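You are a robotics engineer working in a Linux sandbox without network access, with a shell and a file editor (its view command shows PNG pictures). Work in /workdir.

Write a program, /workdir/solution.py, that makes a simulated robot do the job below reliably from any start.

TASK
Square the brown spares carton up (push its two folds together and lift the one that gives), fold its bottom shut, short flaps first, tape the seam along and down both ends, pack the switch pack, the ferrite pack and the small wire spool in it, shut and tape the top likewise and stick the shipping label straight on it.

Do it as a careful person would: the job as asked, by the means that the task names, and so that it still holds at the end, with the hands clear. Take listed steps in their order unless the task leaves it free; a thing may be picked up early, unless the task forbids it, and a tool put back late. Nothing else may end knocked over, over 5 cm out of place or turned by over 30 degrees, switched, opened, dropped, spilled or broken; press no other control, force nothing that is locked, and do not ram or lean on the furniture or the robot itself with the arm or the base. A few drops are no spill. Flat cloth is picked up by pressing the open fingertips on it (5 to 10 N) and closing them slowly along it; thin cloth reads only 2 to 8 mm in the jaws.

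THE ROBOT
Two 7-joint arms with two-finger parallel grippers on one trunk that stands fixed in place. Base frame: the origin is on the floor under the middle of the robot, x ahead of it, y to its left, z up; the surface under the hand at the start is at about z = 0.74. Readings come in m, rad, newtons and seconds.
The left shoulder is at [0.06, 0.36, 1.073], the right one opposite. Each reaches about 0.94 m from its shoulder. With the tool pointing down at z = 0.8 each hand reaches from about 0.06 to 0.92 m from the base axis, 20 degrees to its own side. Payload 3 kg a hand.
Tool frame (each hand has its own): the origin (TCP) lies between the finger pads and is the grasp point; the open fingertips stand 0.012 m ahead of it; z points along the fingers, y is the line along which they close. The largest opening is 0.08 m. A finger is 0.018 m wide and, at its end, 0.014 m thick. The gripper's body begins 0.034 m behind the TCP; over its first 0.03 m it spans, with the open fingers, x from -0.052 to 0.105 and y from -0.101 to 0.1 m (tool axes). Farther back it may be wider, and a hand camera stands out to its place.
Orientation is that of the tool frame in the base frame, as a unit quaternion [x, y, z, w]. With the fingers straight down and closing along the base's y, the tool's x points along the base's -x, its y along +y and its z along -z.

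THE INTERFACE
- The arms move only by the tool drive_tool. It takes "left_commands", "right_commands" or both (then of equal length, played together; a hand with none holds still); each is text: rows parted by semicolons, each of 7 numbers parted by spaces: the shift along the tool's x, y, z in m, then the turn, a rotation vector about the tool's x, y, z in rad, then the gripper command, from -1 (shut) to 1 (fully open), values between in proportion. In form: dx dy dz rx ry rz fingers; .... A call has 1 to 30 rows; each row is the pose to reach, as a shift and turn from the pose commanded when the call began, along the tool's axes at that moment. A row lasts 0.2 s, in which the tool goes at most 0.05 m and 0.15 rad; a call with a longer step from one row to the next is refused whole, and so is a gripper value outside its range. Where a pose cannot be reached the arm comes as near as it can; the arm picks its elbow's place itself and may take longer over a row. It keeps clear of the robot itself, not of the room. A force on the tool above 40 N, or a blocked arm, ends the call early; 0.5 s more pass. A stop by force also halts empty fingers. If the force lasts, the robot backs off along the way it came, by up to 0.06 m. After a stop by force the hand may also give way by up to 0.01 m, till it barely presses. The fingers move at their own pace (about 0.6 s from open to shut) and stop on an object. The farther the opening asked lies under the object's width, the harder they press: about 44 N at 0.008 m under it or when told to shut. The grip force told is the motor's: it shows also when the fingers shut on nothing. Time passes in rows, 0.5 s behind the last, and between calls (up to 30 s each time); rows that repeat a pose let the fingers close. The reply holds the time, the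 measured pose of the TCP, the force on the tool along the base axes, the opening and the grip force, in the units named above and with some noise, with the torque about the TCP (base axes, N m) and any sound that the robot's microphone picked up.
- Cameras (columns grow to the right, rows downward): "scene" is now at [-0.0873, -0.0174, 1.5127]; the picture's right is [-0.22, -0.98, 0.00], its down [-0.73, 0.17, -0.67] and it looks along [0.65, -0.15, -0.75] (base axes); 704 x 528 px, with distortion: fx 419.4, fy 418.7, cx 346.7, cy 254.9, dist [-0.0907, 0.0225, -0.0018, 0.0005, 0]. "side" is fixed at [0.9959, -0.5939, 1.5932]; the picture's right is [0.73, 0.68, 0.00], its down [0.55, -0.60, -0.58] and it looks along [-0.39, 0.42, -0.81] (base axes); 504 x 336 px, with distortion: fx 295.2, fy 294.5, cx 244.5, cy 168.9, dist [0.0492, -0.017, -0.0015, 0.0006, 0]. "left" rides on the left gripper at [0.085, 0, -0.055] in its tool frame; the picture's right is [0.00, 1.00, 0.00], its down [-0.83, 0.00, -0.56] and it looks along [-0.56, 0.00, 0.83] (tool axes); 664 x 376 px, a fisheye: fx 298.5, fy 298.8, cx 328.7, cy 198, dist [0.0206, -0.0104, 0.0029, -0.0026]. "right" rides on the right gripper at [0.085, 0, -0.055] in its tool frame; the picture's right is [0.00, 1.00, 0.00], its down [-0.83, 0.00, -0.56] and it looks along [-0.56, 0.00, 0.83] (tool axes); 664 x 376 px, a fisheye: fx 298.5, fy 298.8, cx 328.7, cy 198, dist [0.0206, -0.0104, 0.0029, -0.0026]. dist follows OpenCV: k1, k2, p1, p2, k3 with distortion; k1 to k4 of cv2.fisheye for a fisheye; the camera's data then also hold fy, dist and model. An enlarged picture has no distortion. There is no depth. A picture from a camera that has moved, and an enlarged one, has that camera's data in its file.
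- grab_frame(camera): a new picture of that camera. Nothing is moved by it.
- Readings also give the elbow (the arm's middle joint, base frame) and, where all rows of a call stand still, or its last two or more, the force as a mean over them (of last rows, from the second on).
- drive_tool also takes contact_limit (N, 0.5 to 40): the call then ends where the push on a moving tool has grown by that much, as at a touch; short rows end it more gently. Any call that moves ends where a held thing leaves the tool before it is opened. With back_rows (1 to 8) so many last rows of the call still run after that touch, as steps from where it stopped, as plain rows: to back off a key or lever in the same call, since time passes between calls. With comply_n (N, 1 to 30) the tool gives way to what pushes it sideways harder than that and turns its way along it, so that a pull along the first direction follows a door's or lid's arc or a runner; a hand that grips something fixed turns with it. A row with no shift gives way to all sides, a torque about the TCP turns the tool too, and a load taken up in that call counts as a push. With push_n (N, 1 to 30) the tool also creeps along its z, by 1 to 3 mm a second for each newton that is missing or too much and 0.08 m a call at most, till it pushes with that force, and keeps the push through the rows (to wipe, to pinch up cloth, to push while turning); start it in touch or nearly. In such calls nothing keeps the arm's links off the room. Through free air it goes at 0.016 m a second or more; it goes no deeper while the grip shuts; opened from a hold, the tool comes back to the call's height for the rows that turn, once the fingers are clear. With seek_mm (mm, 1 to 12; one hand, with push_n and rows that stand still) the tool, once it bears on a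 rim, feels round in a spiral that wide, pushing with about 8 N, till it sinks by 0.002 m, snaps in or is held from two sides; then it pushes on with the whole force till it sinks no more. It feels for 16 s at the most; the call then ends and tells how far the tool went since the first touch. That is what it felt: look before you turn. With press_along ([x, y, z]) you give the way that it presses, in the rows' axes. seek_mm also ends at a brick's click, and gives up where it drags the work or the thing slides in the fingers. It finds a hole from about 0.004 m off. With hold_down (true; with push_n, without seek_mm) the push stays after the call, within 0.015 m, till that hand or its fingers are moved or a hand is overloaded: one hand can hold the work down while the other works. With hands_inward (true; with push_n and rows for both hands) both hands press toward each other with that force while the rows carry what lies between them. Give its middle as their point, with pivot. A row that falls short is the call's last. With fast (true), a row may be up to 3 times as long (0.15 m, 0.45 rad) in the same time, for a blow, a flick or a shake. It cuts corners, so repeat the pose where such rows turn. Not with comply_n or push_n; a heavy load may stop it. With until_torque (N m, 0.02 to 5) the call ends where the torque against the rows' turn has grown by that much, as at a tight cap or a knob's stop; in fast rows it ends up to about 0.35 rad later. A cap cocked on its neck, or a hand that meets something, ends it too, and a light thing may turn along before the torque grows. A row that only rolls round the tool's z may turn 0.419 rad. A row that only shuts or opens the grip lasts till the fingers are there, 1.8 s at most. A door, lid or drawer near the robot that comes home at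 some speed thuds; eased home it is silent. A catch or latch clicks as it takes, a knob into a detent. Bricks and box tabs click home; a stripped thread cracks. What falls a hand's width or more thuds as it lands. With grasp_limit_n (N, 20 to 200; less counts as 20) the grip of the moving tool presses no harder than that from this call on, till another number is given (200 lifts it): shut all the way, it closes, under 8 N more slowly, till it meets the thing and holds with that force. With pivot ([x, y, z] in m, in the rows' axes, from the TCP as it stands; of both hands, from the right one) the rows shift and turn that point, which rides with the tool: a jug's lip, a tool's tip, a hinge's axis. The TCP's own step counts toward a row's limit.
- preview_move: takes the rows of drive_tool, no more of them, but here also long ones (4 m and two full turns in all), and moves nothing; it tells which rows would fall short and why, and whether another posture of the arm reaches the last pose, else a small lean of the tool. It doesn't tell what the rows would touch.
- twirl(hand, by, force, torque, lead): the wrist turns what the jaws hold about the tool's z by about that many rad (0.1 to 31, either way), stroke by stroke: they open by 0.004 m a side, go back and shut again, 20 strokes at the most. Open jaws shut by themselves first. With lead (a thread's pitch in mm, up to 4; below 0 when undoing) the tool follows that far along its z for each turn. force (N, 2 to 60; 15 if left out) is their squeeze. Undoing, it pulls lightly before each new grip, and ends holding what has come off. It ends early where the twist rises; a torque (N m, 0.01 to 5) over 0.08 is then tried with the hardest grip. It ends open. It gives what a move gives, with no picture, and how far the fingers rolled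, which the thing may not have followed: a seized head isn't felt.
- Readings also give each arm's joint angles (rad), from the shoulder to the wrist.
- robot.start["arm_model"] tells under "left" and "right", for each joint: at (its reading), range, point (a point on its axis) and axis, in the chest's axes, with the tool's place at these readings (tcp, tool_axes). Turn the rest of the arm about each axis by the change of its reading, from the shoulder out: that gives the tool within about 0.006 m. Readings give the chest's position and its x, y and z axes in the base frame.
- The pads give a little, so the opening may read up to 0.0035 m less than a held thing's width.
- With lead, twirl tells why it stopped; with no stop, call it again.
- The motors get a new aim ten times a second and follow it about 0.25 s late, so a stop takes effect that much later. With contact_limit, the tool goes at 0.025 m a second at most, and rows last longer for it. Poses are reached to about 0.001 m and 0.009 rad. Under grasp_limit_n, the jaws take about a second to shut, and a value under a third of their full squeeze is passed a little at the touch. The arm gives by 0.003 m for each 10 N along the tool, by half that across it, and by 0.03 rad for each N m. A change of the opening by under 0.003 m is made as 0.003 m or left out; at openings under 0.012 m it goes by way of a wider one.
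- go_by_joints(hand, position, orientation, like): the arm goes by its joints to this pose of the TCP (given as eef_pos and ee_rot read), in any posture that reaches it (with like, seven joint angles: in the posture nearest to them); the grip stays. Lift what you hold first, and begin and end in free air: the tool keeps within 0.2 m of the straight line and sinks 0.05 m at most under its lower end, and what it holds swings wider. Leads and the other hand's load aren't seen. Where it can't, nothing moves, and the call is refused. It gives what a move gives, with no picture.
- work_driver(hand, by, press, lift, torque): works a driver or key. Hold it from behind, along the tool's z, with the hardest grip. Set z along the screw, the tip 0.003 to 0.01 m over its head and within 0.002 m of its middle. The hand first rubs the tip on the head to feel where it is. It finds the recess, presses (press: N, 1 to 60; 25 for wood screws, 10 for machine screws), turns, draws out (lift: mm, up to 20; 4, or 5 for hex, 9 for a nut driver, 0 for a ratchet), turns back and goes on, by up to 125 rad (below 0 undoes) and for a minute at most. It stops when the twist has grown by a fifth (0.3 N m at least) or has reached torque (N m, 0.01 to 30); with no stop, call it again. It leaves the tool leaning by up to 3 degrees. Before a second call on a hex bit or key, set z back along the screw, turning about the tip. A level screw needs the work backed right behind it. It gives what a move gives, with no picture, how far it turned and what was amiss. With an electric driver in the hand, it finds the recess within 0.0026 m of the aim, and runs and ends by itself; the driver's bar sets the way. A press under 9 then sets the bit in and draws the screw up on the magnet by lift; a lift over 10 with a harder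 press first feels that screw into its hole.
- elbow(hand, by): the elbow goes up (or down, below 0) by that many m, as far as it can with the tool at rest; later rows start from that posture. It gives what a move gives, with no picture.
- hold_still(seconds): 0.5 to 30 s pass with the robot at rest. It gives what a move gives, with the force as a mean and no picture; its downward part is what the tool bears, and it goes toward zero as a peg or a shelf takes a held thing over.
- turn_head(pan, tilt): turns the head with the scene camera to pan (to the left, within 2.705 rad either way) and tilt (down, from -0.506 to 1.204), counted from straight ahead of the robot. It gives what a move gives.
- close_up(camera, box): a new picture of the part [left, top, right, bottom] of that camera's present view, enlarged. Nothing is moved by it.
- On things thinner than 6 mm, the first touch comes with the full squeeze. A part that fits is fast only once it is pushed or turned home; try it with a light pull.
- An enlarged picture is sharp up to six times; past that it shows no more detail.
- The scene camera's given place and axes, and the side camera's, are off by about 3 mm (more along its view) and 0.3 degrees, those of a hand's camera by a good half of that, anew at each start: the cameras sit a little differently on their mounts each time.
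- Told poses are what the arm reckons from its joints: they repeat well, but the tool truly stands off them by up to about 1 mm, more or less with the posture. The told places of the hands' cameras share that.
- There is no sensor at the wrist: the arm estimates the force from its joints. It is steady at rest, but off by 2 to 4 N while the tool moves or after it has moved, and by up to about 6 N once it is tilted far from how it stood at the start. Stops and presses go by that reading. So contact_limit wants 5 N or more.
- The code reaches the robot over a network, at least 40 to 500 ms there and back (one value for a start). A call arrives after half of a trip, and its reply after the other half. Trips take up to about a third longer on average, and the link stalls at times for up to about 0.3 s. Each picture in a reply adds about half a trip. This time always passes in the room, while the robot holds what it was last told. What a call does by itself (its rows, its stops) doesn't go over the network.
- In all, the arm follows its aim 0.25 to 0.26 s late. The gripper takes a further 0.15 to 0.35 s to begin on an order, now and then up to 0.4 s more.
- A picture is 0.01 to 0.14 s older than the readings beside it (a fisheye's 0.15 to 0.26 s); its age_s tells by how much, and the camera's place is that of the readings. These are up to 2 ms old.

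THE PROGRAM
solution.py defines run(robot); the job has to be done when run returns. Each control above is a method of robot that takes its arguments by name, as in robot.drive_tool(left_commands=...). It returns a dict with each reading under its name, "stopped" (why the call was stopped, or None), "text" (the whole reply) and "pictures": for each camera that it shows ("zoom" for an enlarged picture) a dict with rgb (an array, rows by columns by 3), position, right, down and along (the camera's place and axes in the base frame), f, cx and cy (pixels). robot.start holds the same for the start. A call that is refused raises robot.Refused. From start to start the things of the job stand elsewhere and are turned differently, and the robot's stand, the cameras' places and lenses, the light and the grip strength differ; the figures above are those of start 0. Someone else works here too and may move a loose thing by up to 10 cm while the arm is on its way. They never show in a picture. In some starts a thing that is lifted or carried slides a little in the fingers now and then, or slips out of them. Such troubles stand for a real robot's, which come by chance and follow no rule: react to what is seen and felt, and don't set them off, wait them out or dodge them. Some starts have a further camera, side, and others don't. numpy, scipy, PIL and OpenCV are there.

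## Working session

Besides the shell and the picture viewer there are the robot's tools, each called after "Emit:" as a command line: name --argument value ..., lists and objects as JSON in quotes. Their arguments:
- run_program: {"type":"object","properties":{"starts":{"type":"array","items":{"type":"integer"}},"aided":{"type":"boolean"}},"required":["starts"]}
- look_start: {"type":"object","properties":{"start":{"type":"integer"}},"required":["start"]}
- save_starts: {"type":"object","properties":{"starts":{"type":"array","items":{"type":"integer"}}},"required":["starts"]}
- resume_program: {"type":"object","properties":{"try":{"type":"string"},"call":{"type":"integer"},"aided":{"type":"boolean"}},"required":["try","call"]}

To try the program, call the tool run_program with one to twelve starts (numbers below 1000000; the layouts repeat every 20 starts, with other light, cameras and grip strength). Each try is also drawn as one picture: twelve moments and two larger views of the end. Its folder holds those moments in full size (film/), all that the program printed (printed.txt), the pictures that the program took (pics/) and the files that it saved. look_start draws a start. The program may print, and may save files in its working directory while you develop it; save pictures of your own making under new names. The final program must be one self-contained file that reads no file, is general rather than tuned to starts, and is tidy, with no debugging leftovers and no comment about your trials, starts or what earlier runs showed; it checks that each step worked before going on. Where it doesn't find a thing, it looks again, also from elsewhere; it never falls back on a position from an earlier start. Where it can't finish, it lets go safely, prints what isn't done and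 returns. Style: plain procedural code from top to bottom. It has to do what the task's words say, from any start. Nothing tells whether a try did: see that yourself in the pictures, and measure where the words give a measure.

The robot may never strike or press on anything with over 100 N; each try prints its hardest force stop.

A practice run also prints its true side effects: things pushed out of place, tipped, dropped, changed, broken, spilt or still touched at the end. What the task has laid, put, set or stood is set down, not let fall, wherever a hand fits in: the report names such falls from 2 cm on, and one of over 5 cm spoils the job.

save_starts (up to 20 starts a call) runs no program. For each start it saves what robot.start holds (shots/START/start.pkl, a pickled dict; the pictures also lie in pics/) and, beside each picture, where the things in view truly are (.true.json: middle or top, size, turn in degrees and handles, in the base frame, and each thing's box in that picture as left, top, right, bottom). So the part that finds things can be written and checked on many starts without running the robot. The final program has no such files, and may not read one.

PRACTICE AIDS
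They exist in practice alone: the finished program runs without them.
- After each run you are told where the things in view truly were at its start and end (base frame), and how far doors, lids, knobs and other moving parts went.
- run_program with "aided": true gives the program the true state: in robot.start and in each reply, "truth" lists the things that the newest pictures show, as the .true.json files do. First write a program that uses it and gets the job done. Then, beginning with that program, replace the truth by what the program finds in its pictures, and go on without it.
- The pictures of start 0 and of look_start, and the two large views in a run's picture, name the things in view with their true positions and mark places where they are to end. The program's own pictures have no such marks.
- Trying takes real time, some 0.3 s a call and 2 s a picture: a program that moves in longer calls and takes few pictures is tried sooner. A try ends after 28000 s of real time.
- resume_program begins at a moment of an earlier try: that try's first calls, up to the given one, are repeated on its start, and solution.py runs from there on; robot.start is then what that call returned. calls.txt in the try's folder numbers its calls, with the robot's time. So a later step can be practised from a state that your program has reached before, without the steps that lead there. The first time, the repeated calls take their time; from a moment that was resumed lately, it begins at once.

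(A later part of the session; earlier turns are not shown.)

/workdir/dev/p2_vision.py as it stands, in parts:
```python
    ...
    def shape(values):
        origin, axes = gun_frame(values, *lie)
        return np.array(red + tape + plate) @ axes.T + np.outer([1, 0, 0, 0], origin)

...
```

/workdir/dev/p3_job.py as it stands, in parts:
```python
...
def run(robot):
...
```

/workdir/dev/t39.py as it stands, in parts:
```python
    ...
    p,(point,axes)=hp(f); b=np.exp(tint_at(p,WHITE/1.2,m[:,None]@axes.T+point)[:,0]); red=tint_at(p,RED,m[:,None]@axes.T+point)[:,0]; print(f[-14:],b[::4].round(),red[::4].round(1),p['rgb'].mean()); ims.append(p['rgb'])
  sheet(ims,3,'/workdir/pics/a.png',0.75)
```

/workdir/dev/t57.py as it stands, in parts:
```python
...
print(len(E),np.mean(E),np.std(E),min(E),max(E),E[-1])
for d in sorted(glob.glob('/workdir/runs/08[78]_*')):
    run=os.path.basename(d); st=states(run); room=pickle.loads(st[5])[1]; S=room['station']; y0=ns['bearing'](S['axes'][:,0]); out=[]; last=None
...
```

```bash
cd /workdir; for r in 162 164 165 168 169 170 172 174 176 177 179; do echo -n "$r: "; ls runs/093_start$r/pics/*.png | wc -l; done; ls runs/093_start162/pics | grep png | tr '\n' ' '; sed -n 656,720p dev/p3_job.py
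```

```text
162: 89
164: 90
165: 97
168: 98
169: 91
170: 98
172: 88
174: 90
176: 103
177: 91
179: 91
000_left.png 000_right.png 000_scene.png 000_side.png 001_scene.png 002_scene.png 005_left.png 006_right.png 007_scene.png 009_left.png 010_right.png 011_scene.png 023_left.png 025_right.png 026_scene.png 049_left.png 050_right.png 051_scene.png 067_left.png 068_right.png 069_scene.png 076_left.png 077_right.png 078_scene.png 089_left.png 091_right.png 092_scene.png 112_right.png 113_scene.png 115_right.png 117_right.png 124_right.png 160_right.png 169_right.png 173_right.png 176_right.png 194_left.png 195_right.png 196_scene.png 202_left.png 203_right.png 204_scene.png 205_scene.png 211_scene.png 212_scene.png 214_right.png 215_right.png 217_right.png 229_left.png 230_right.png 231_scene.png 232_scene.png 236_left.png 237_left.png 238_left.png 240_left.png 252_left.png 253_right.png 254_scene.png 255_scene.png 259_right.png 260_right.png 262_right.png 274_left.png 275_right.png 276_scene.png 285_left.png 286_right.png 287_scene.png 306_right.png 307_scene.png 311_right.png 313_right.png 319_right.png 354_right.png 363_right.png 367_right.png 369_right.png 371_left.png 388_left.png 389_right.png 390_scene.png 391_left.png 392_right.png 409_left.png 410_right.png 411_scene.png 412_left.png 413_right.png     if state['again']:
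        find(name, [(form, vec(x, y + 0.18, 0)) for form in FORMS[name]], 0.34, range(0, 180, 15))
    else:
        find(name, [(form, vec(x, y + 0.26, 0)) for form in FORMS[name][:2]], 0.22, range(0, 180, 15))


def pack(name):
    """Takes a thing from the table and sets it down in the carton, unless it has fallen in already."""
    def inside(leaning):
        return placed((vec(along, 0, height + leaning / 3000), lean(-np.sign(along) * X, leaning)))

    def way(turn, leaning):
        grasp, above = grasp_of(name, turn, leaning), up(inside(leaning), 0.21 - height)
        turning = (up(grasp, 0.18)[0], found[turn, leaning][1]), above
        return [up(grasp, 0.12), grasp, up(grasp, 0.16), mix(*turning, 0.5), above, inside(leaning)]

    def cost(hand, turn, leaning):
        return (plan({hand: way(turn, leaning)}, alone=True)[0] + 0.3 * (hand == 'right') + leaning / 50
                + 30 * np.linalg.norm(way_out(found[turn, leaning])))

    if state['again']:
        see_standing()
        if see_inside(name) is not None:
            box['goods'][name] = see_inside(name), False
            print('The %s lies in the carton, but may have fallen in instead of being set down.' % name)
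            return
    find_goods(name)
    along, height = slot_for(name), 0.068 if 'pack' in name else 0.073
    turns = range(0, 360, 60 if lies[name] is FORMS['small wire spool'][0] else 180)
    found = {choice: grasp_of(name, *choice) for choice in itertools.product(turns, (0, 15) if along > 0 else (0,))}
    hand, turn, leaning = min(((hand, *choice) for hand in HANDS for choice in found), key=lambda option: cost(*option))
    clear_away(OTHER[hand])
    opening = (lies[name]['size'][1] + 0.016) / 0.04 - 1
    bring({hand: way(turn, leaning)}, {hand: opening})
    see_near(name, hand)
    if np.linalg.norm((room[name] - room['shipping label'])[:2]) < 0.15:
        glimpse('shipping label', hand, 0.016)
    by = way_out(grasp_of(name, turn, leaning))
    if np.linalg.norm(by) > 0.005:
        draw_clear(name, hand, lies[name]['size'][2], by + 0.015 * unit(by))
        bring({hand: way(turn, leaning)}, {hand: opening})
    hover(name, hand, lambda: grasp_of(name, turn, leaning))
    poses, size = way(turn, leaning), lies[name]['size']
    check(np.linalg.norm(way_out(poses[1])) < 0.015, 'the hand has no room at the %s' % name)
    move(hand, up(poses[1], 0.025), step=0.02)
    come_to(hand, poses[1])
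    take_hold(hand, name, size[1] - 0.006, size[1] + 0.003, 20)
    note('gripped')
    move(hand, up(poses[1], 0.02), step=0.01)
    move(hand, *poses[2:5])
    move(hand, up(poses[5], 0.05), step=0.03)
    move(hand, poses[5], contact_limit=12)
    note('inside')
    check(pose_of(hand)[0][2] < poses[5][0][2] + 0.022, 'the %s does not go down into the carton' % name)
    release(hand, opening)
    move(hand, poses[4])
    see_standing()
    check(see_inside(name) is not None, 'the %s does not show in the carton' % name)
    box['goods'][name] = along, size[2] < 0.04


# ---------------------------------------------------------------- labelling

LABEL_LANE = 0.037  # from the seam to the middle of the left flap
```

```bash
cd /workdir; cat > dev/verify.py <<'E'
# verify.py out run... : per try one row: bottom tape near/far, goods, top tape near/far, label
import sys,glob,os,json,cv2,numpy as np
def row(d):
    P=sorted((int(os.path.basename(f)[:-4].split('_')[0]),os.path.basename(f)[:-4].split('_')[1],f) for f in glob.glob(d+'/pics/*.png'))
    P=[p for p in P if p[0]>0 and p[1] in('left','right')]
    ev=[];i=0
    while i<len(P):
        if P[i][1]=='left' and i+1<len(P) and P[i+1][1]=='right' and P[i+1][0]-P[i][0]<=2: ev.append(('T',P[i],P[i+1]));i+=2
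        else: ev.append(('L',P[i]));i+=1
    groups=[];cur=[]
    for k,e in enumerate(ev):
        if e[0]=='L' and e[1][1]=='right': cur.append(k)
        else:
            if len(cur)>=6: groups.append(cur)
            cur=[]
    # packing = lone pictures in runs of 3..5 between the tapings
    lone=[k for k,e in enumerate(ev) if e[0]=='L' and not any(k in g for g in groups)]
    gaps=[(g2[0]-g1[-1],n) for n,(g1,g2) in enumerate(zip(groups,groups[1:]))]
    n=max(gaps)[1]
    bot=[ev[k][1] for k in groups[n][-2:]]; top=[ev[k][1] for k in groups[-1][-2:]]
    pk=[k for k in lone if groups[n][-1]<k<groups[n+1][0]]
    runs=[k for k in pk if k-1 in pk and k-2 in pk]
    k=runs[2] if len(sys.argv)>99 else runs[-1]
    t=[e for e in ev[k:] if e[0]=='T'][0]
    goods=t[1] if ev[k][1][1]=='left' else t[2]
    out=[]
    for n,c,f in bot+[goods]+top+[ev[-1][1]]:
        i=cv2.imread(f); h,w=i.shape[:2]
        i=i[:,int(w/2-h*0.45):int(w/2+h*0.45)]
        i=cv2.resize(i,(270,300),interpolation=cv2.INTER_AREA)
        cv2.putText(i,'%s #%d'%(d.split('start')[1],n),(4,16),0,0.55,(0,255,255),2); out.append(i)
    return np.hstack(out)
cv2.imwrite('/workdir/pics/'+sys.argv[1],np.vstack([row('/workdir/runs/'+r.replace('_','_start')) for r in sys.argv[2:]]))
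E
python3 dev/verify.py v1.png 093_162 093_164 093_165 093_168; python3 dev/verify.py v2.png 093_169 093_170 093_171 093_172; python3 dev/verify.py v3.png 093_174 093_176 093_177 093_179; ls pics/v?.png
```

```text
pics/v1.png
pics/v2.png
pics/v3.pngTraceback (most recent call last):
  File "/workdir/dev/verify.py", line 33, in <module>
    cv2.imwrite('/workdir/pics/'+sys.argv[1],np.vstack([row('/workdir/runs/'+r.replace('_','_start')) for r in sys.argv[2:]]))
                                                        ~~~^^^^^^^^^^^^^^^^^^^^^^^^^^^^^^^^^^^^^^^^^^
  File "/workdir/dev/verify.py", line 19, in row
    n=max(gaps)[1]
      ~~~^^^^^^
ValueError: max() iterable argument is empty
```

View /workdir/pics/v1.png

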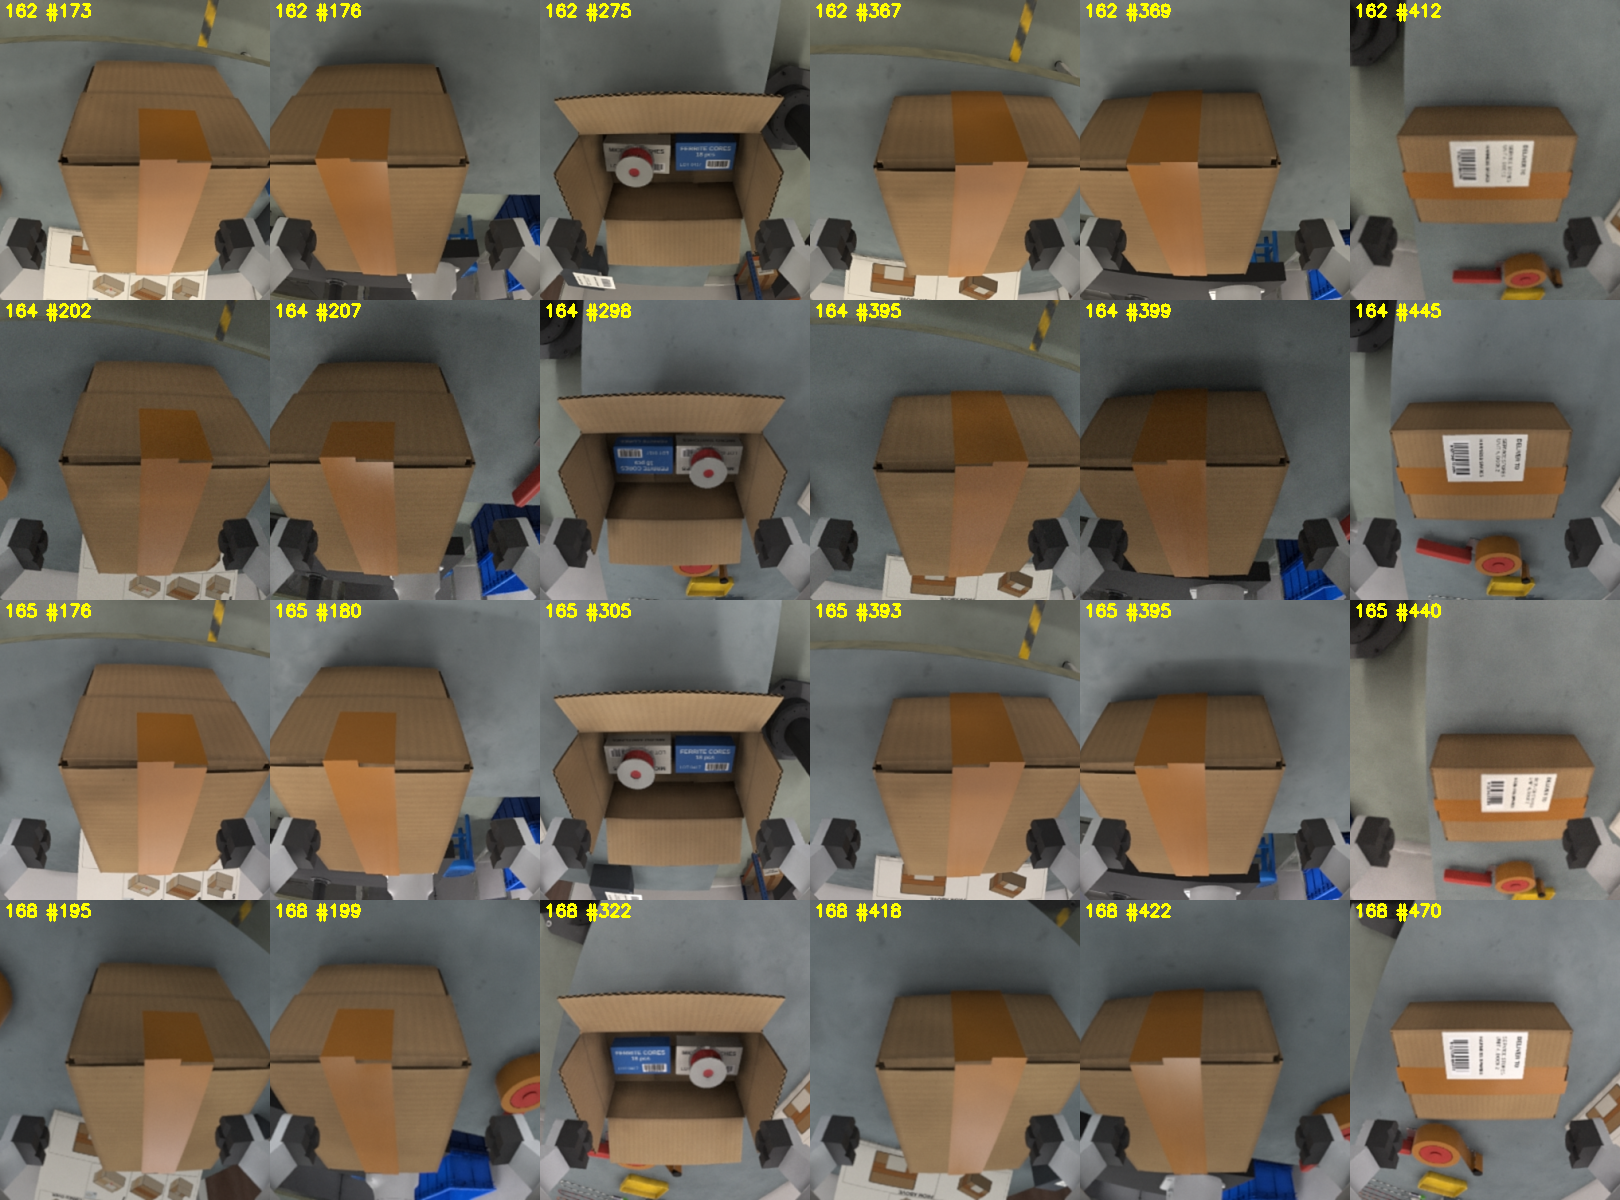

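```bash
cd /workdir; rm pics/v2.png pics/v3.png; sed -i 's/if len(cur)>=6: groups.append(cur)/if len(cur)>=5 and ev[cur[-1]][1][0]-ev[cur[0]][1][0]>40: groups.append(cur)/' dev/verify.py; for r in 169 170 171 172 174 176 177 179; do python3 dev/verify.py x.png 093_$r 2>&1 | tail -1 | sed "s/^/$r /"; done; ls runs/093_start179/pics | grep png | tr '\n' ' '
```

```text
000_left.png 000_right.png 000_scene.png 000_side.png 001_scene.png 002_scene.png 005_left.png 006_right.png 007_scene.png 022_left.png 023_right.png 024_scene.png 026_left.png 027_right.png 029_scene.png 041_left.png 043_right.png 044_scene.png 064_left.png 065_right.png 066_scene.png 082_left.png 083_right.png 084_scene.png 094_left.png 095_right.png 096_scene.png 109_left.png 111_right.png 112_scene.png 134_right.png 135_scene.png 139_right.png 141_right.png 148_right.png 186_right.png 195_right.png 202_right.png 206_right.png 224_left.png 225_right.png 226_scene.png 234_left.png 235_right.png 236_scene.png 237_scene.png 238_scene.png 242_left.png 243_left.png 245_left.png 257_left.png 258_right.png 259_scene.png 260_scene.png 264_left.png 265_left.png 267_left.png 279_left.png 280_right.png 281_scene.png 282_scene.png 286_left.png 287_left.png 288_left.png 290_left.png 302_left.png 303_right.png 304_scene.png 314_left.png 315_right.png 316_scene.png 336_right.png 337_scene.png 341_right.png 343_right.png 349_right.png 383_right.png 391_right.png 398_right.png 402_right.png 407_left.png 424_left.png 425_right.png 426_scene.png 427_left.png 428_right.png 445_left.png 446_right.png 447_scene.png 448_left.png 449_right.png 
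```

```bash
cd /workdir; python3 dev/verify.py v2.png 093_169 093_170 093_171 093_172; python3 dev/verify.py v3.png 093_174 093_176 093_177 093_179; ls pics/v?.png
```

```text
pics/v1.png
pics/v2.png
pics/v3.png
```

View /workdir/pics/v2.png

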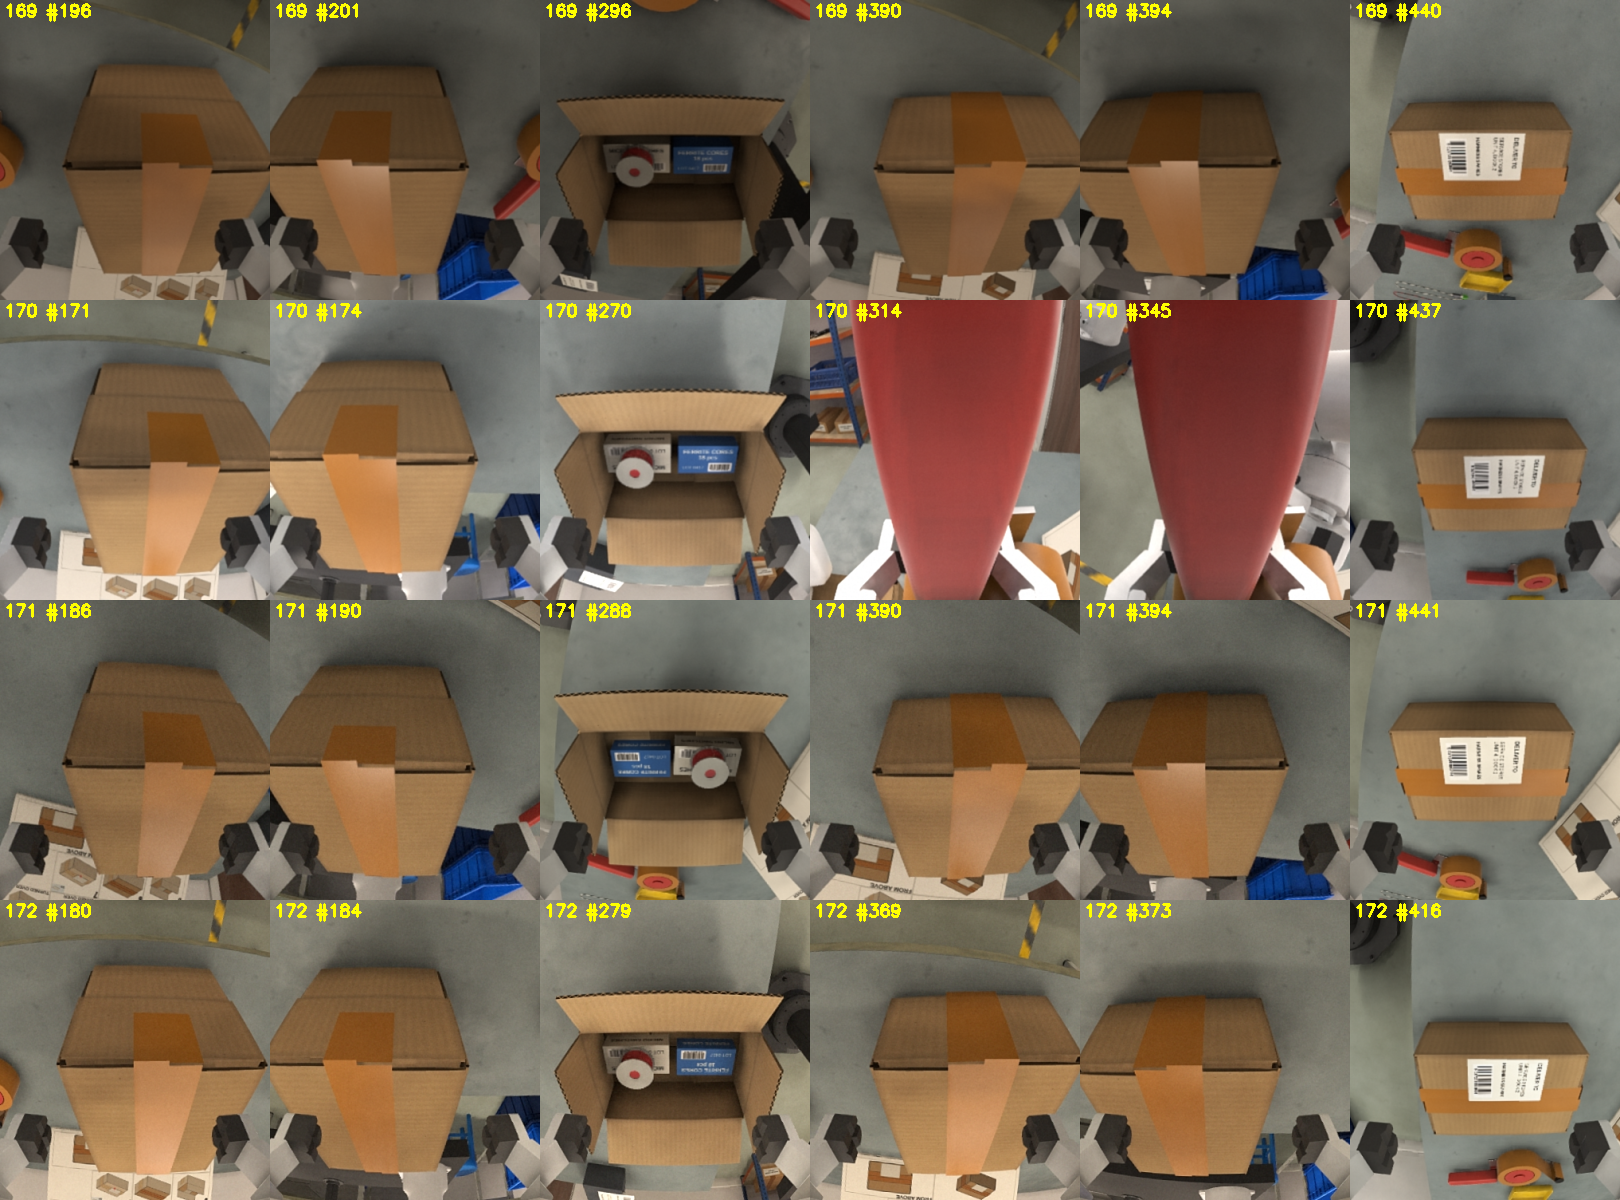

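View /workdir/pics/v3.png

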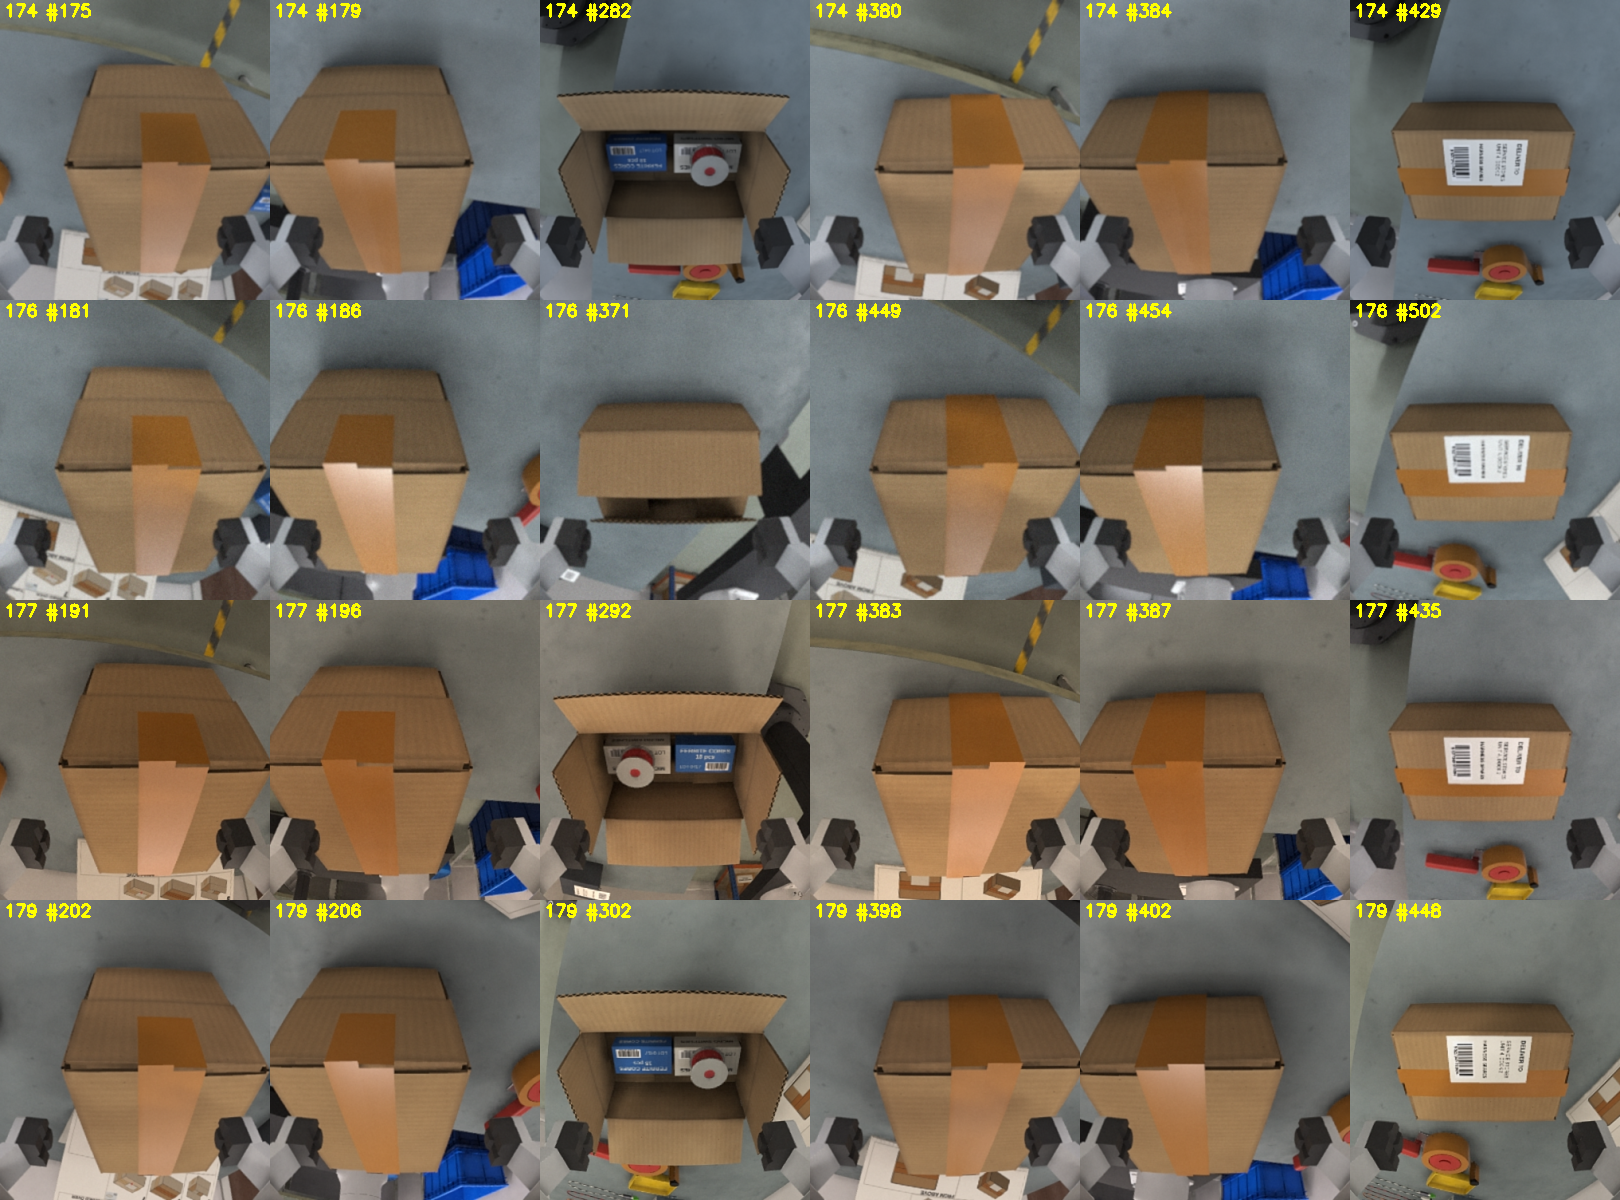

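```bash
cd /workdir; ls runs/093_start170/pics | grep png | tail -32 | tr '\n' ' '; echo; ls runs/093_start176/pics | grep png | tail -52 | head -30 | tr '\n' ' '; echo; ls runs/093_start165/pics | grep png | tail -62 | head -36 | tr '\n' ' '; echo;  ls runs/093_start168/pics | grep png | tail -62 | head -36 | tr '\n' ' '
```

```text
280_left.png 281_right.png 282_scene.png 301_right.png 302_scene.png 306_right.png 308_right.png 314_right.png 345_right.png 360_left.png 361_right.png 362_scene.png 367_scene.png 369_right.png 371_right.png 382_right.png 385_left.png 386_right.png 387_scene.png 390_right.png 392_right.png 396_left.png 413_left.png 414_right.png 415_scene.png 416_left.png 417_right.png 434_left.png 435_right.png 436_scene.png 437_left.png 438_right.png 
246_left.png 247_left.png 248_left.png 250_left.png 262_left.png 263_right.png 264_scene.png 265_scene.png 269_left.png 270_left.png 271_left.png 273_left.png 285_left.png 286_right.png 287_scene.png 299_left.png 300_right.png 301_scene.png 321_right.png 322_scene.png 326_right.png 328_right.png 345_left.png 346_right.png 347_scene.png 352_scene.png 354_right.png 356_right.png 367_right.png 370_left.png 
180_right.png 199_left.png 200_right.png 201_scene.png 207_left.png 208_right.png 209_scene.png 210_scene.png 211_scene.png 215_right.png 216_right.png 218_right.png 230_left.png 231_right.png 232_scene.png 233_scene.png 237_right.png 238_right.png 239_right.png 241_right.png 258_left.png 259_right.png 260_scene.png 261_scene.png 265_right.png 266_right.png 267_right.png 269_right.png 281_left.png 282_right.png 283_scene.png 284_scene.png 288_right.png 289_right.png 290_right.png 292_right.png 
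188_right.png 195_right.png 199_right.png 218_left.png 219_right.png 220_scene.png 226_left.png 227_right.png 228_scene.png 229_scene.png 230_scene.png 236_left.png 237_left.png 239_left.png 253_left.png 254_right.png 255_scene.png 256_scene.png 260_right.png 261_right.png 263_right.png 275_left.png 276_right.png 277_scene.png 278_scene.png 282_left.png 283_left.png 284_left.png 286_left.png 298_left.png 299_right.png 300_scene.png 301_scene.png 307_left.png 308_left.png 310_left.png 
```

```bash
cd /workdir; python3 - <<'E'
import cv2,numpy as np
F=['170/pics/362_scene','170/pics/390_right','170/pics/392_right','176/pics/285_left','176/pics/347_scene','165/pics/260_scene','165/pics/258_left','168/pics/286_left','168/pics/298_left']
o=[]
for f in F:
    i=cv2.imread('runs/093_start'+f+'.png'); h,w=i.shape[:2]
    i=i[:,int(w/2-h*0.65):int(w/2+h*0.65)]; i=cv2.resize(i,(468,360),interpolation=cv2.INTER_AREA)
    cv2.putText(i,f.replace('/pics/',' '),(4,18),0,0.6,(0,255,255),2); o.append(i)
cv2.imwrite('pics/a.png',np.vstack([np.hstack(o[k:k+3]) for k in (0,3,6)]))
E
```

```text
(no output)
```

View /workdir/pics/a.png

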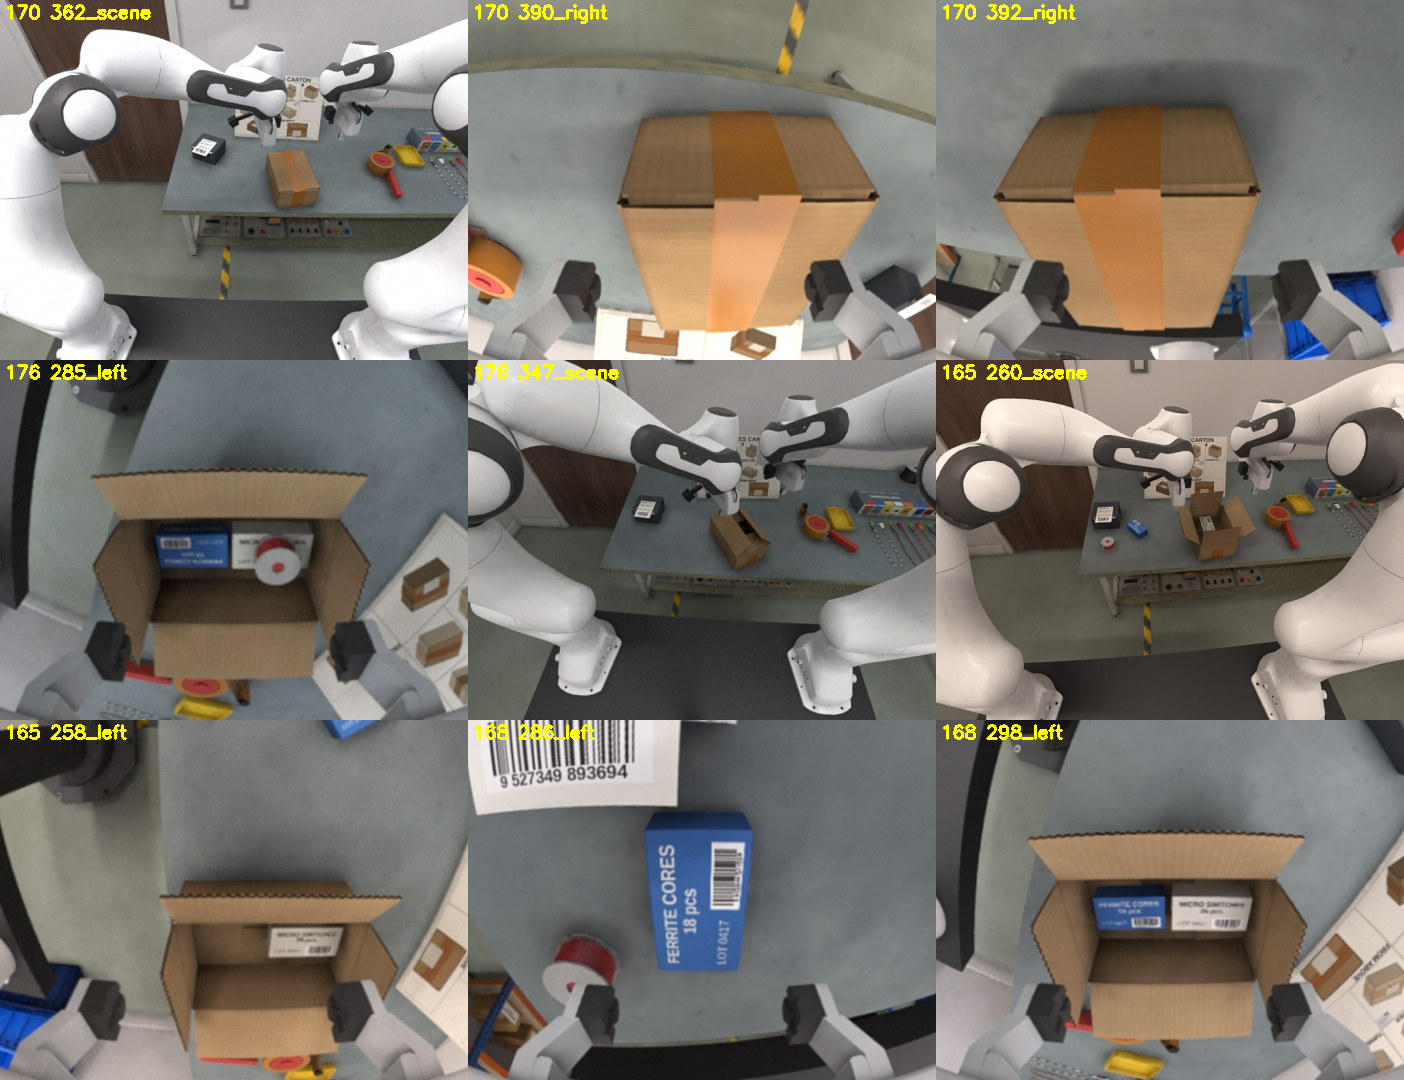

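```bash
cd /workdir; md5sum solution.py
```

```text
5c46d7706b0b1b131d39bb685586e8e2  solution.py
```

Emit:
run_program --starts '[160,161,163,166,167,173,175,178,188,190,197,199]'

```text
start 160: the program ran to its end; ended at 903 s after 401 calls; force stops 0; side effects: none; picture: runs/094_start160/film.png
truly, at the start (base frame, m): brown spares carton middle [0.625, -0.313, 0.742], turned -85.0 degrees; switch pack middle [0.493, -0.01, 0.757], turned -102.0 degrees; brown spares carton inside top [0.585, -0.317, 0.818], turned -85.0 degrees; ferrite pack middle [0.602, -0.034, 0.756], turned -157.0 degrees; small wire spool middle [0.588, 0.104, 0.756], turned 76.0 degrees; shipping label middle [0.716, 0.101, 0.815], turned -89.0 degrees; brown spares carton left bottom flap middle [0.542, -0.285, 0.748], turned to 0.0 degrees (shut 90.0, open 0.0); brown spares carton front bottom flap middle [0.541, -0.321, 0.742], turned to 0.0 degrees (shut 90.0, open 0.0); brown spares carton left wall middle [0.622, -0.278, 0.748], turned to 2.0 degrees (shut 90.0, open 0.0); brown spares carton back bottom flap middle [0.554, -0.47, 0.751], turned to 0.0 degrees (shut 90.0, open 0.0); brown spares carton right bottom flap middle [0.561, -0.505, 0.744], turned to -0.0 degrees (shut 90.0, open 0.0); brown spares carton back wall middle [0.637, -0.463, 0.751], turned to 178.0 degrees (shut 90.0, open 0.0); brown spares carton left top flap middle [0.702, -0.272, 0.748], turned to 0.0 degrees (shut 90.0, open 0.0); brown spares carton front top flap middle [0.708, -0.306, 0.742], turned to 0.0 degrees (shut 90.0, open 0.0); label feeder middle [0.749, 0.102, 0.777], turned -89.0 degrees; brown spares carton back top flap middle [0.721, -0.456, 0.751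], turned to 0.0 degrees (shut 90.0, open 0.0)
truly, at the end (base frame, m): brown spares carton middle [0.603, -0.361, 0.787], turned -171.0 degrees; switch pack middle [0.641, -0.279, 0.764], turned -170.0 degrees; brown spares carton inside top [0.591, -0.285, 0.748], turned -171.0 degrees; shipping label middle [0.584, -0.25, 0.835], turned -80.0 degrees
truly, parts that move: brown spares carton left bottom flap turns from 90 (shut) to 0 (open) degrees: 0 at the start, 0 to 90 on the way, 89.7 at the end; brown spares carton front bottom flap turns from 90 (shut) to 0 (open) degrees: 0 at the start, -103.4 to 90.3 on the way, 90 at the end; brown spares carton left wall turns from 90 (shut) to 0 (open) degrees: 2 at the start, 2 to 135 on the way, 87.8 at the end; brown spares carton back bottom flap turns from 90 (shut) to 0 (open) degrees: 0 at the start, -103.4 to 90.3 on the way, 90 at the end; brown spares carton right bottom flap turns from 90 (shut) to 0 (open) degrees: -0 at the start, -0 to 90 on the way, 89.7 at the end; brown spares carton back wall turns from 90 (shut) to 0 (open) degrees: 178 at the start, 45 to 178 on the way, 92.2 at the end; brown spares carton left top flap turns from 90 (shut) to 0 (open) degrees: 0 at the start, -1.5 to 92.2 on the way, 89.8 at the end; brown spares carton front top flap turns from 90 (shut) to 0 (open) degrees: 0 at the start, -106.7 to 90.3 on the way, 90.1 at the end

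start 161: the program ran to its end; ended at 1008 s after 435 calls; force stops 0; side effects: none; picture: runs/094_start161/film.png
truly, at the start (base frame, m): brown spares carton middle [0.511, -0.291, 0.742], turned -93.0 degrees; switch pack middle [0.402, -0.052, 0.757], turned 120.0 degrees; brown spares carton inside top [0.472, -0.289, 0.818], turned -93.0 degrees; ferrite pack middle [0.552, -0.056, 0.756], turned 134.0 degrees; small wire spool middle [0.427, 0.105, 0.756], turned 120.0 degrees; shipping label middle [0.595, 0.088, 0.815], turned -87.0 degrees; label feeder middle [0.628, 0.09, 0.777], turned -87.0 degrees; brown spares carton back wall middle [0.503, -0.441, 0.751], turned to 178.0 degrees (shut 90.0, open 0.0); brown spares carton back top flap middle [0.587, -0.445, 0.751], turned to 0.0 degrees (shut 90.0, open 0.0); brown spares carton back bottom flap middle [0.419, -0.436, 0.751], turned to 0.0 degrees (shut 90.0, open 0.0); red tape gun middle [0.536, -0.622, 0.769], turned 6.0 degrees; brown spares carton front top flap middle [0.595, -0.295, 0.742], turned to 0.0 degrees (shut 90.0, open 0.0); brown spares carton front bottom flap middle [0.427, -0.286, 0.742], turned to 0.0 degrees (shut 90.0, open 0.0); brown spares carton left wall middle [0.513, -0.256, 0.748], turned to 2.0 degrees (shut 90.0, open 0.0); brown spares carton left top flap middle [0.593, -0.26, 0.748], turned to 0.0 degrees (shut 90.0, open 0.0); brown spares carton left bottom flap middle [0.433, -0.251, 0.748], turned to 0.0 degrees (shut 90.0, open 0.0)
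truly, at the end (base frame, m): brown spares carton middle [0.574, -0.34, 0.787], turned -159.0 degrees; switch pack middle [0.594, -0.25, 0.764], turned 21.0 degrees; brown spares carton inside top [0.546, -0.268, 0.748], turned -159.0 degrees; ferrite pack middle [0.498, -0.277, 0.763], turned 22.0 degrees; small wire spool middle [0.594, -0.249, 0.797], turned -39.0 degrees; shipping label middle [0.528, -0.234, 0.835], turned -69.0 degrees; red tape gun middle [0.536, -0.625, 0.769], turned 7.0 degrees; brown spares carton right top flap middle [0.474, -0.294, 0.829], turned to 89.9 degrees (shut 90.0, open 0.0)
truly, parts that move: brown spares carton back wall turns from 90 (shut) to 0 (open) degrees: 178 at the start, 45 to 178 on the way, 92.5 at the end; brown spares carton back top flap turns from 90 (shut) to 0 (open) degrees: 0 at the start, -103.9 to 90.3 on the way, 90.2 at the end; brown spares carton back bottom flap turns from 90 (shut) to 0 (open) degrees: 0 at the start, -102.6 to 90.3 on the way, 90 at the end; brown spares carton front top flap turns from 90 (shut) to 0 (open) degrees: 0 at the start, -105.9 to 90.3 on the way, 90.2 at the end; brown spares carton front bottom flap turns from 90 (shut) to 0 (open) degrees: 0 at the start, -103.6 to 90.3 on the way, 90 at the end; brown spares carton left wall turns from 90 (shut) to 0 (open) degrees: 2 at the start, 2 to 135 on the way, 87.5 at the end; brown spares carton left top flap turns from 90 (shut) to 0 (open) degrees: 0 at the start, -2 to 92.9 on the way, 89.9 at the end; brown spares carton left bottom flap turns from 90 (shut) to 0 (open) degrees: 0 at the start, 0 to 90.5 on the way, 89.7 at the end
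Trouble: a move ended early (stopped in row 5 (left hand): the held thing left the tool; the commanded pose is now the measured one).

start 163: the program ran to its end; ended at 869 s after 407 calls; force stops 0; side effects: none; picture: runs/094_start163/film.png
truly, at the start (base frame, m): brown spares carton middle [0.474, -0.203, 0.742], turned -86.0 degrees; switch pack middle [0.352, -0.005, 0.757], turned -147.0 degrees; brown spares carton inside top [0.435, -0.206, 0.818], turned -86.0 degrees; ferrite pack middle [0.478, 0.002, 0.756], turned 39.0 degrees; small wire spool middle [0.45, 0.143, 0.756], turned 59.0 degrees; shipping label middle [0.589, 0.163, 0.815], turned -83.0 degrees; label feeder middle [0.622, 0.167, 0.777], turned -83.0 degrees; brown spares carton back top flap middle [0.569, -0.347, 0.751], turned to 0.0 degrees (shut 90.0, open 0.0); brown spares carton right top flap middle [0.567, -0.382, 0.744], turned to -0.0 degrees (shut 90.0, open 0.0); brown spares carton front top flap middle [0.558, -0.197, 0.742], turned to 0.0 degrees (shut 90.0, open 0.0); brown spares carton back wall middle [0.485, -0.353, 0.751], turned to 178.0 degrees (shut 90.0, open 0.0); brown spares carton left top flap middle [0.551, -0.162, 0.748], turned to 0.0 degrees (shut 90.0, open 0.0); brown spares carton right wall middle [0.488, -0.388, 0.744], turned to 2.0 degrees (shut 90.0, open 0.0); carton leaflet middle [0.833, -0.184, 0.873], turned -90.0 degrees; brown spares carton left wall middle [0.471, -0.168, 0.748], turned to 2.0 degrees (shut 90.0, open 0.0); brown spares carton back bottom flap middle [0.402, -0.359, 0.751], turned to 0.0 degrees (shut 90.0, open 0.0)
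truly, at the end (base frame, m): brown spares carton middle [0.544, -0.334, 0.787], turned -154.0 degrees; switch pack middle [0.554, -0.246, 0.764], turned 26.0 degrees; brown spares carton inside top [0.51, -0.265, 0.748], turned -154.0 degrees; ferrite pack middle [0.463, -0.29, 0.763], turned 26.0 degrees; small wire spool middle [0.556, -0.248, 0.797], turned 145.0 degrees; shipping label middle [0.491, -0.235, 0.835], turned -63.0 degrees; red tape gun middle [0.486, -0.593, 0.769], turned -15.0 degrees; brown spares carton right top flap middle [0.44, -0.298, 0.829], turned to 89.9 degrees (shut 90.0, open 0.0)
truly, parts that move: brown spares carton back top flap turns from 90 (shut) to 0 (open) degrees: 0 at the start, -102.9 to 90.3 on the way, 90.2 at the end; brown spares carton right top flap turns from 90 (shut) to 0 (open) degrees: -0 at the start, -0 to 92.9 on the way, 89.9 at the end; brown spares carton front top flap turns from 90 (shut) to 0 (open) degrees: 0 at the start, -106 to 90.3 on the way, 90.2 at the end; brown spares carton back wall turns from 90 (shut) to 0 (open) degrees: 178 at the start, 45 to 178 on the way, 92.5 at the end; brown spares carton left top flap turns from 90 (shut) to 0 (open) degrees: 0 at the start, -2 to 93.5 on the way, 89.9 at the end; brown spares carton right wall turns from 90 (shut) to 0 (open) degrees: 2 at the start, 2 to 135 on the way, 87.5 at the end; brown spares carton left wall turns from 90 (shut) to 0 (open) degrees: 2 at the start, 2 to 135 on the way, 87.5 at the end; brown spares carton back bottom flap turns from 90 (shut) to 0 (open) degrees: 0 at the start, -101.3 to 90.3 on the way, 90 at the end

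start 166: the program ran to its end; ended at 847 s after 380 calls; force stops 0; side effects: none; picture: runs/094_start166/film.png
truly, at the start (base frame, m): brown spares carton middle [0.616, -0.208, 0.742], turned -78.0 degrees; switch pack middle [0.524, 0.015, 0.757], turned -35.0 degrees; brown spares carton inside top [0.578, -0.216, 0.818], turned -78.0 degrees; ferrite pack middle [0.645, 0.092, 0.756], turned 85.0 degrees; small wire spool middle [0.561, 0.18, 0.756], turned 86.0 degrees; shipping label middle [0.742, 0.15, 0.815], turned -90.0 degrees; brown spares carton back bottom flap middle [0.565, -0.372, 0.751], turned to 0.0 degrees (shut 90.0, open 0.0); brown spares carton back wall middle [0.647, -0.355, 0.751], turned to 178.0 degrees (shut 90.0, open 0.0); brown spares carton right bottom flap middle [0.576, -0.406, 0.744], turned to -0.0 degrees (shut 90.0, open 0.0); brown spares carton right wall middle [0.654, -0.39, 0.744], turned to 2.0 degrees (shut 90.0, open 0.0); brown spares carton back top flap middle [0.729, -0.338, 0.751], turned to 0.0 degrees (shut 90.0, open 0.0); brown spares carton front bottom flap middle [0.534, -0.225, 0.742], turned to 0.0 degrees (shut 90.0, open 0.0); brown spares carton left bottom flap middle [0.531, -0.19, 0.748], turned to 0.0 degrees (shut 90.0, open 0.0); brown spares carton left wall middle [0.609, -0.174, 0.748], turned to 2.0 degrees (shut 90.0, open 0.0); brown spares carton front top flap middle [0.698, -0.191, 0.742], turned to 0.0 degrees (shut 90.0, open 0.0); brown spares carton left top flap middle [0.687, -0.158, 0.748], turned to 0.0 degrees (shut 90.0, open 0.0)
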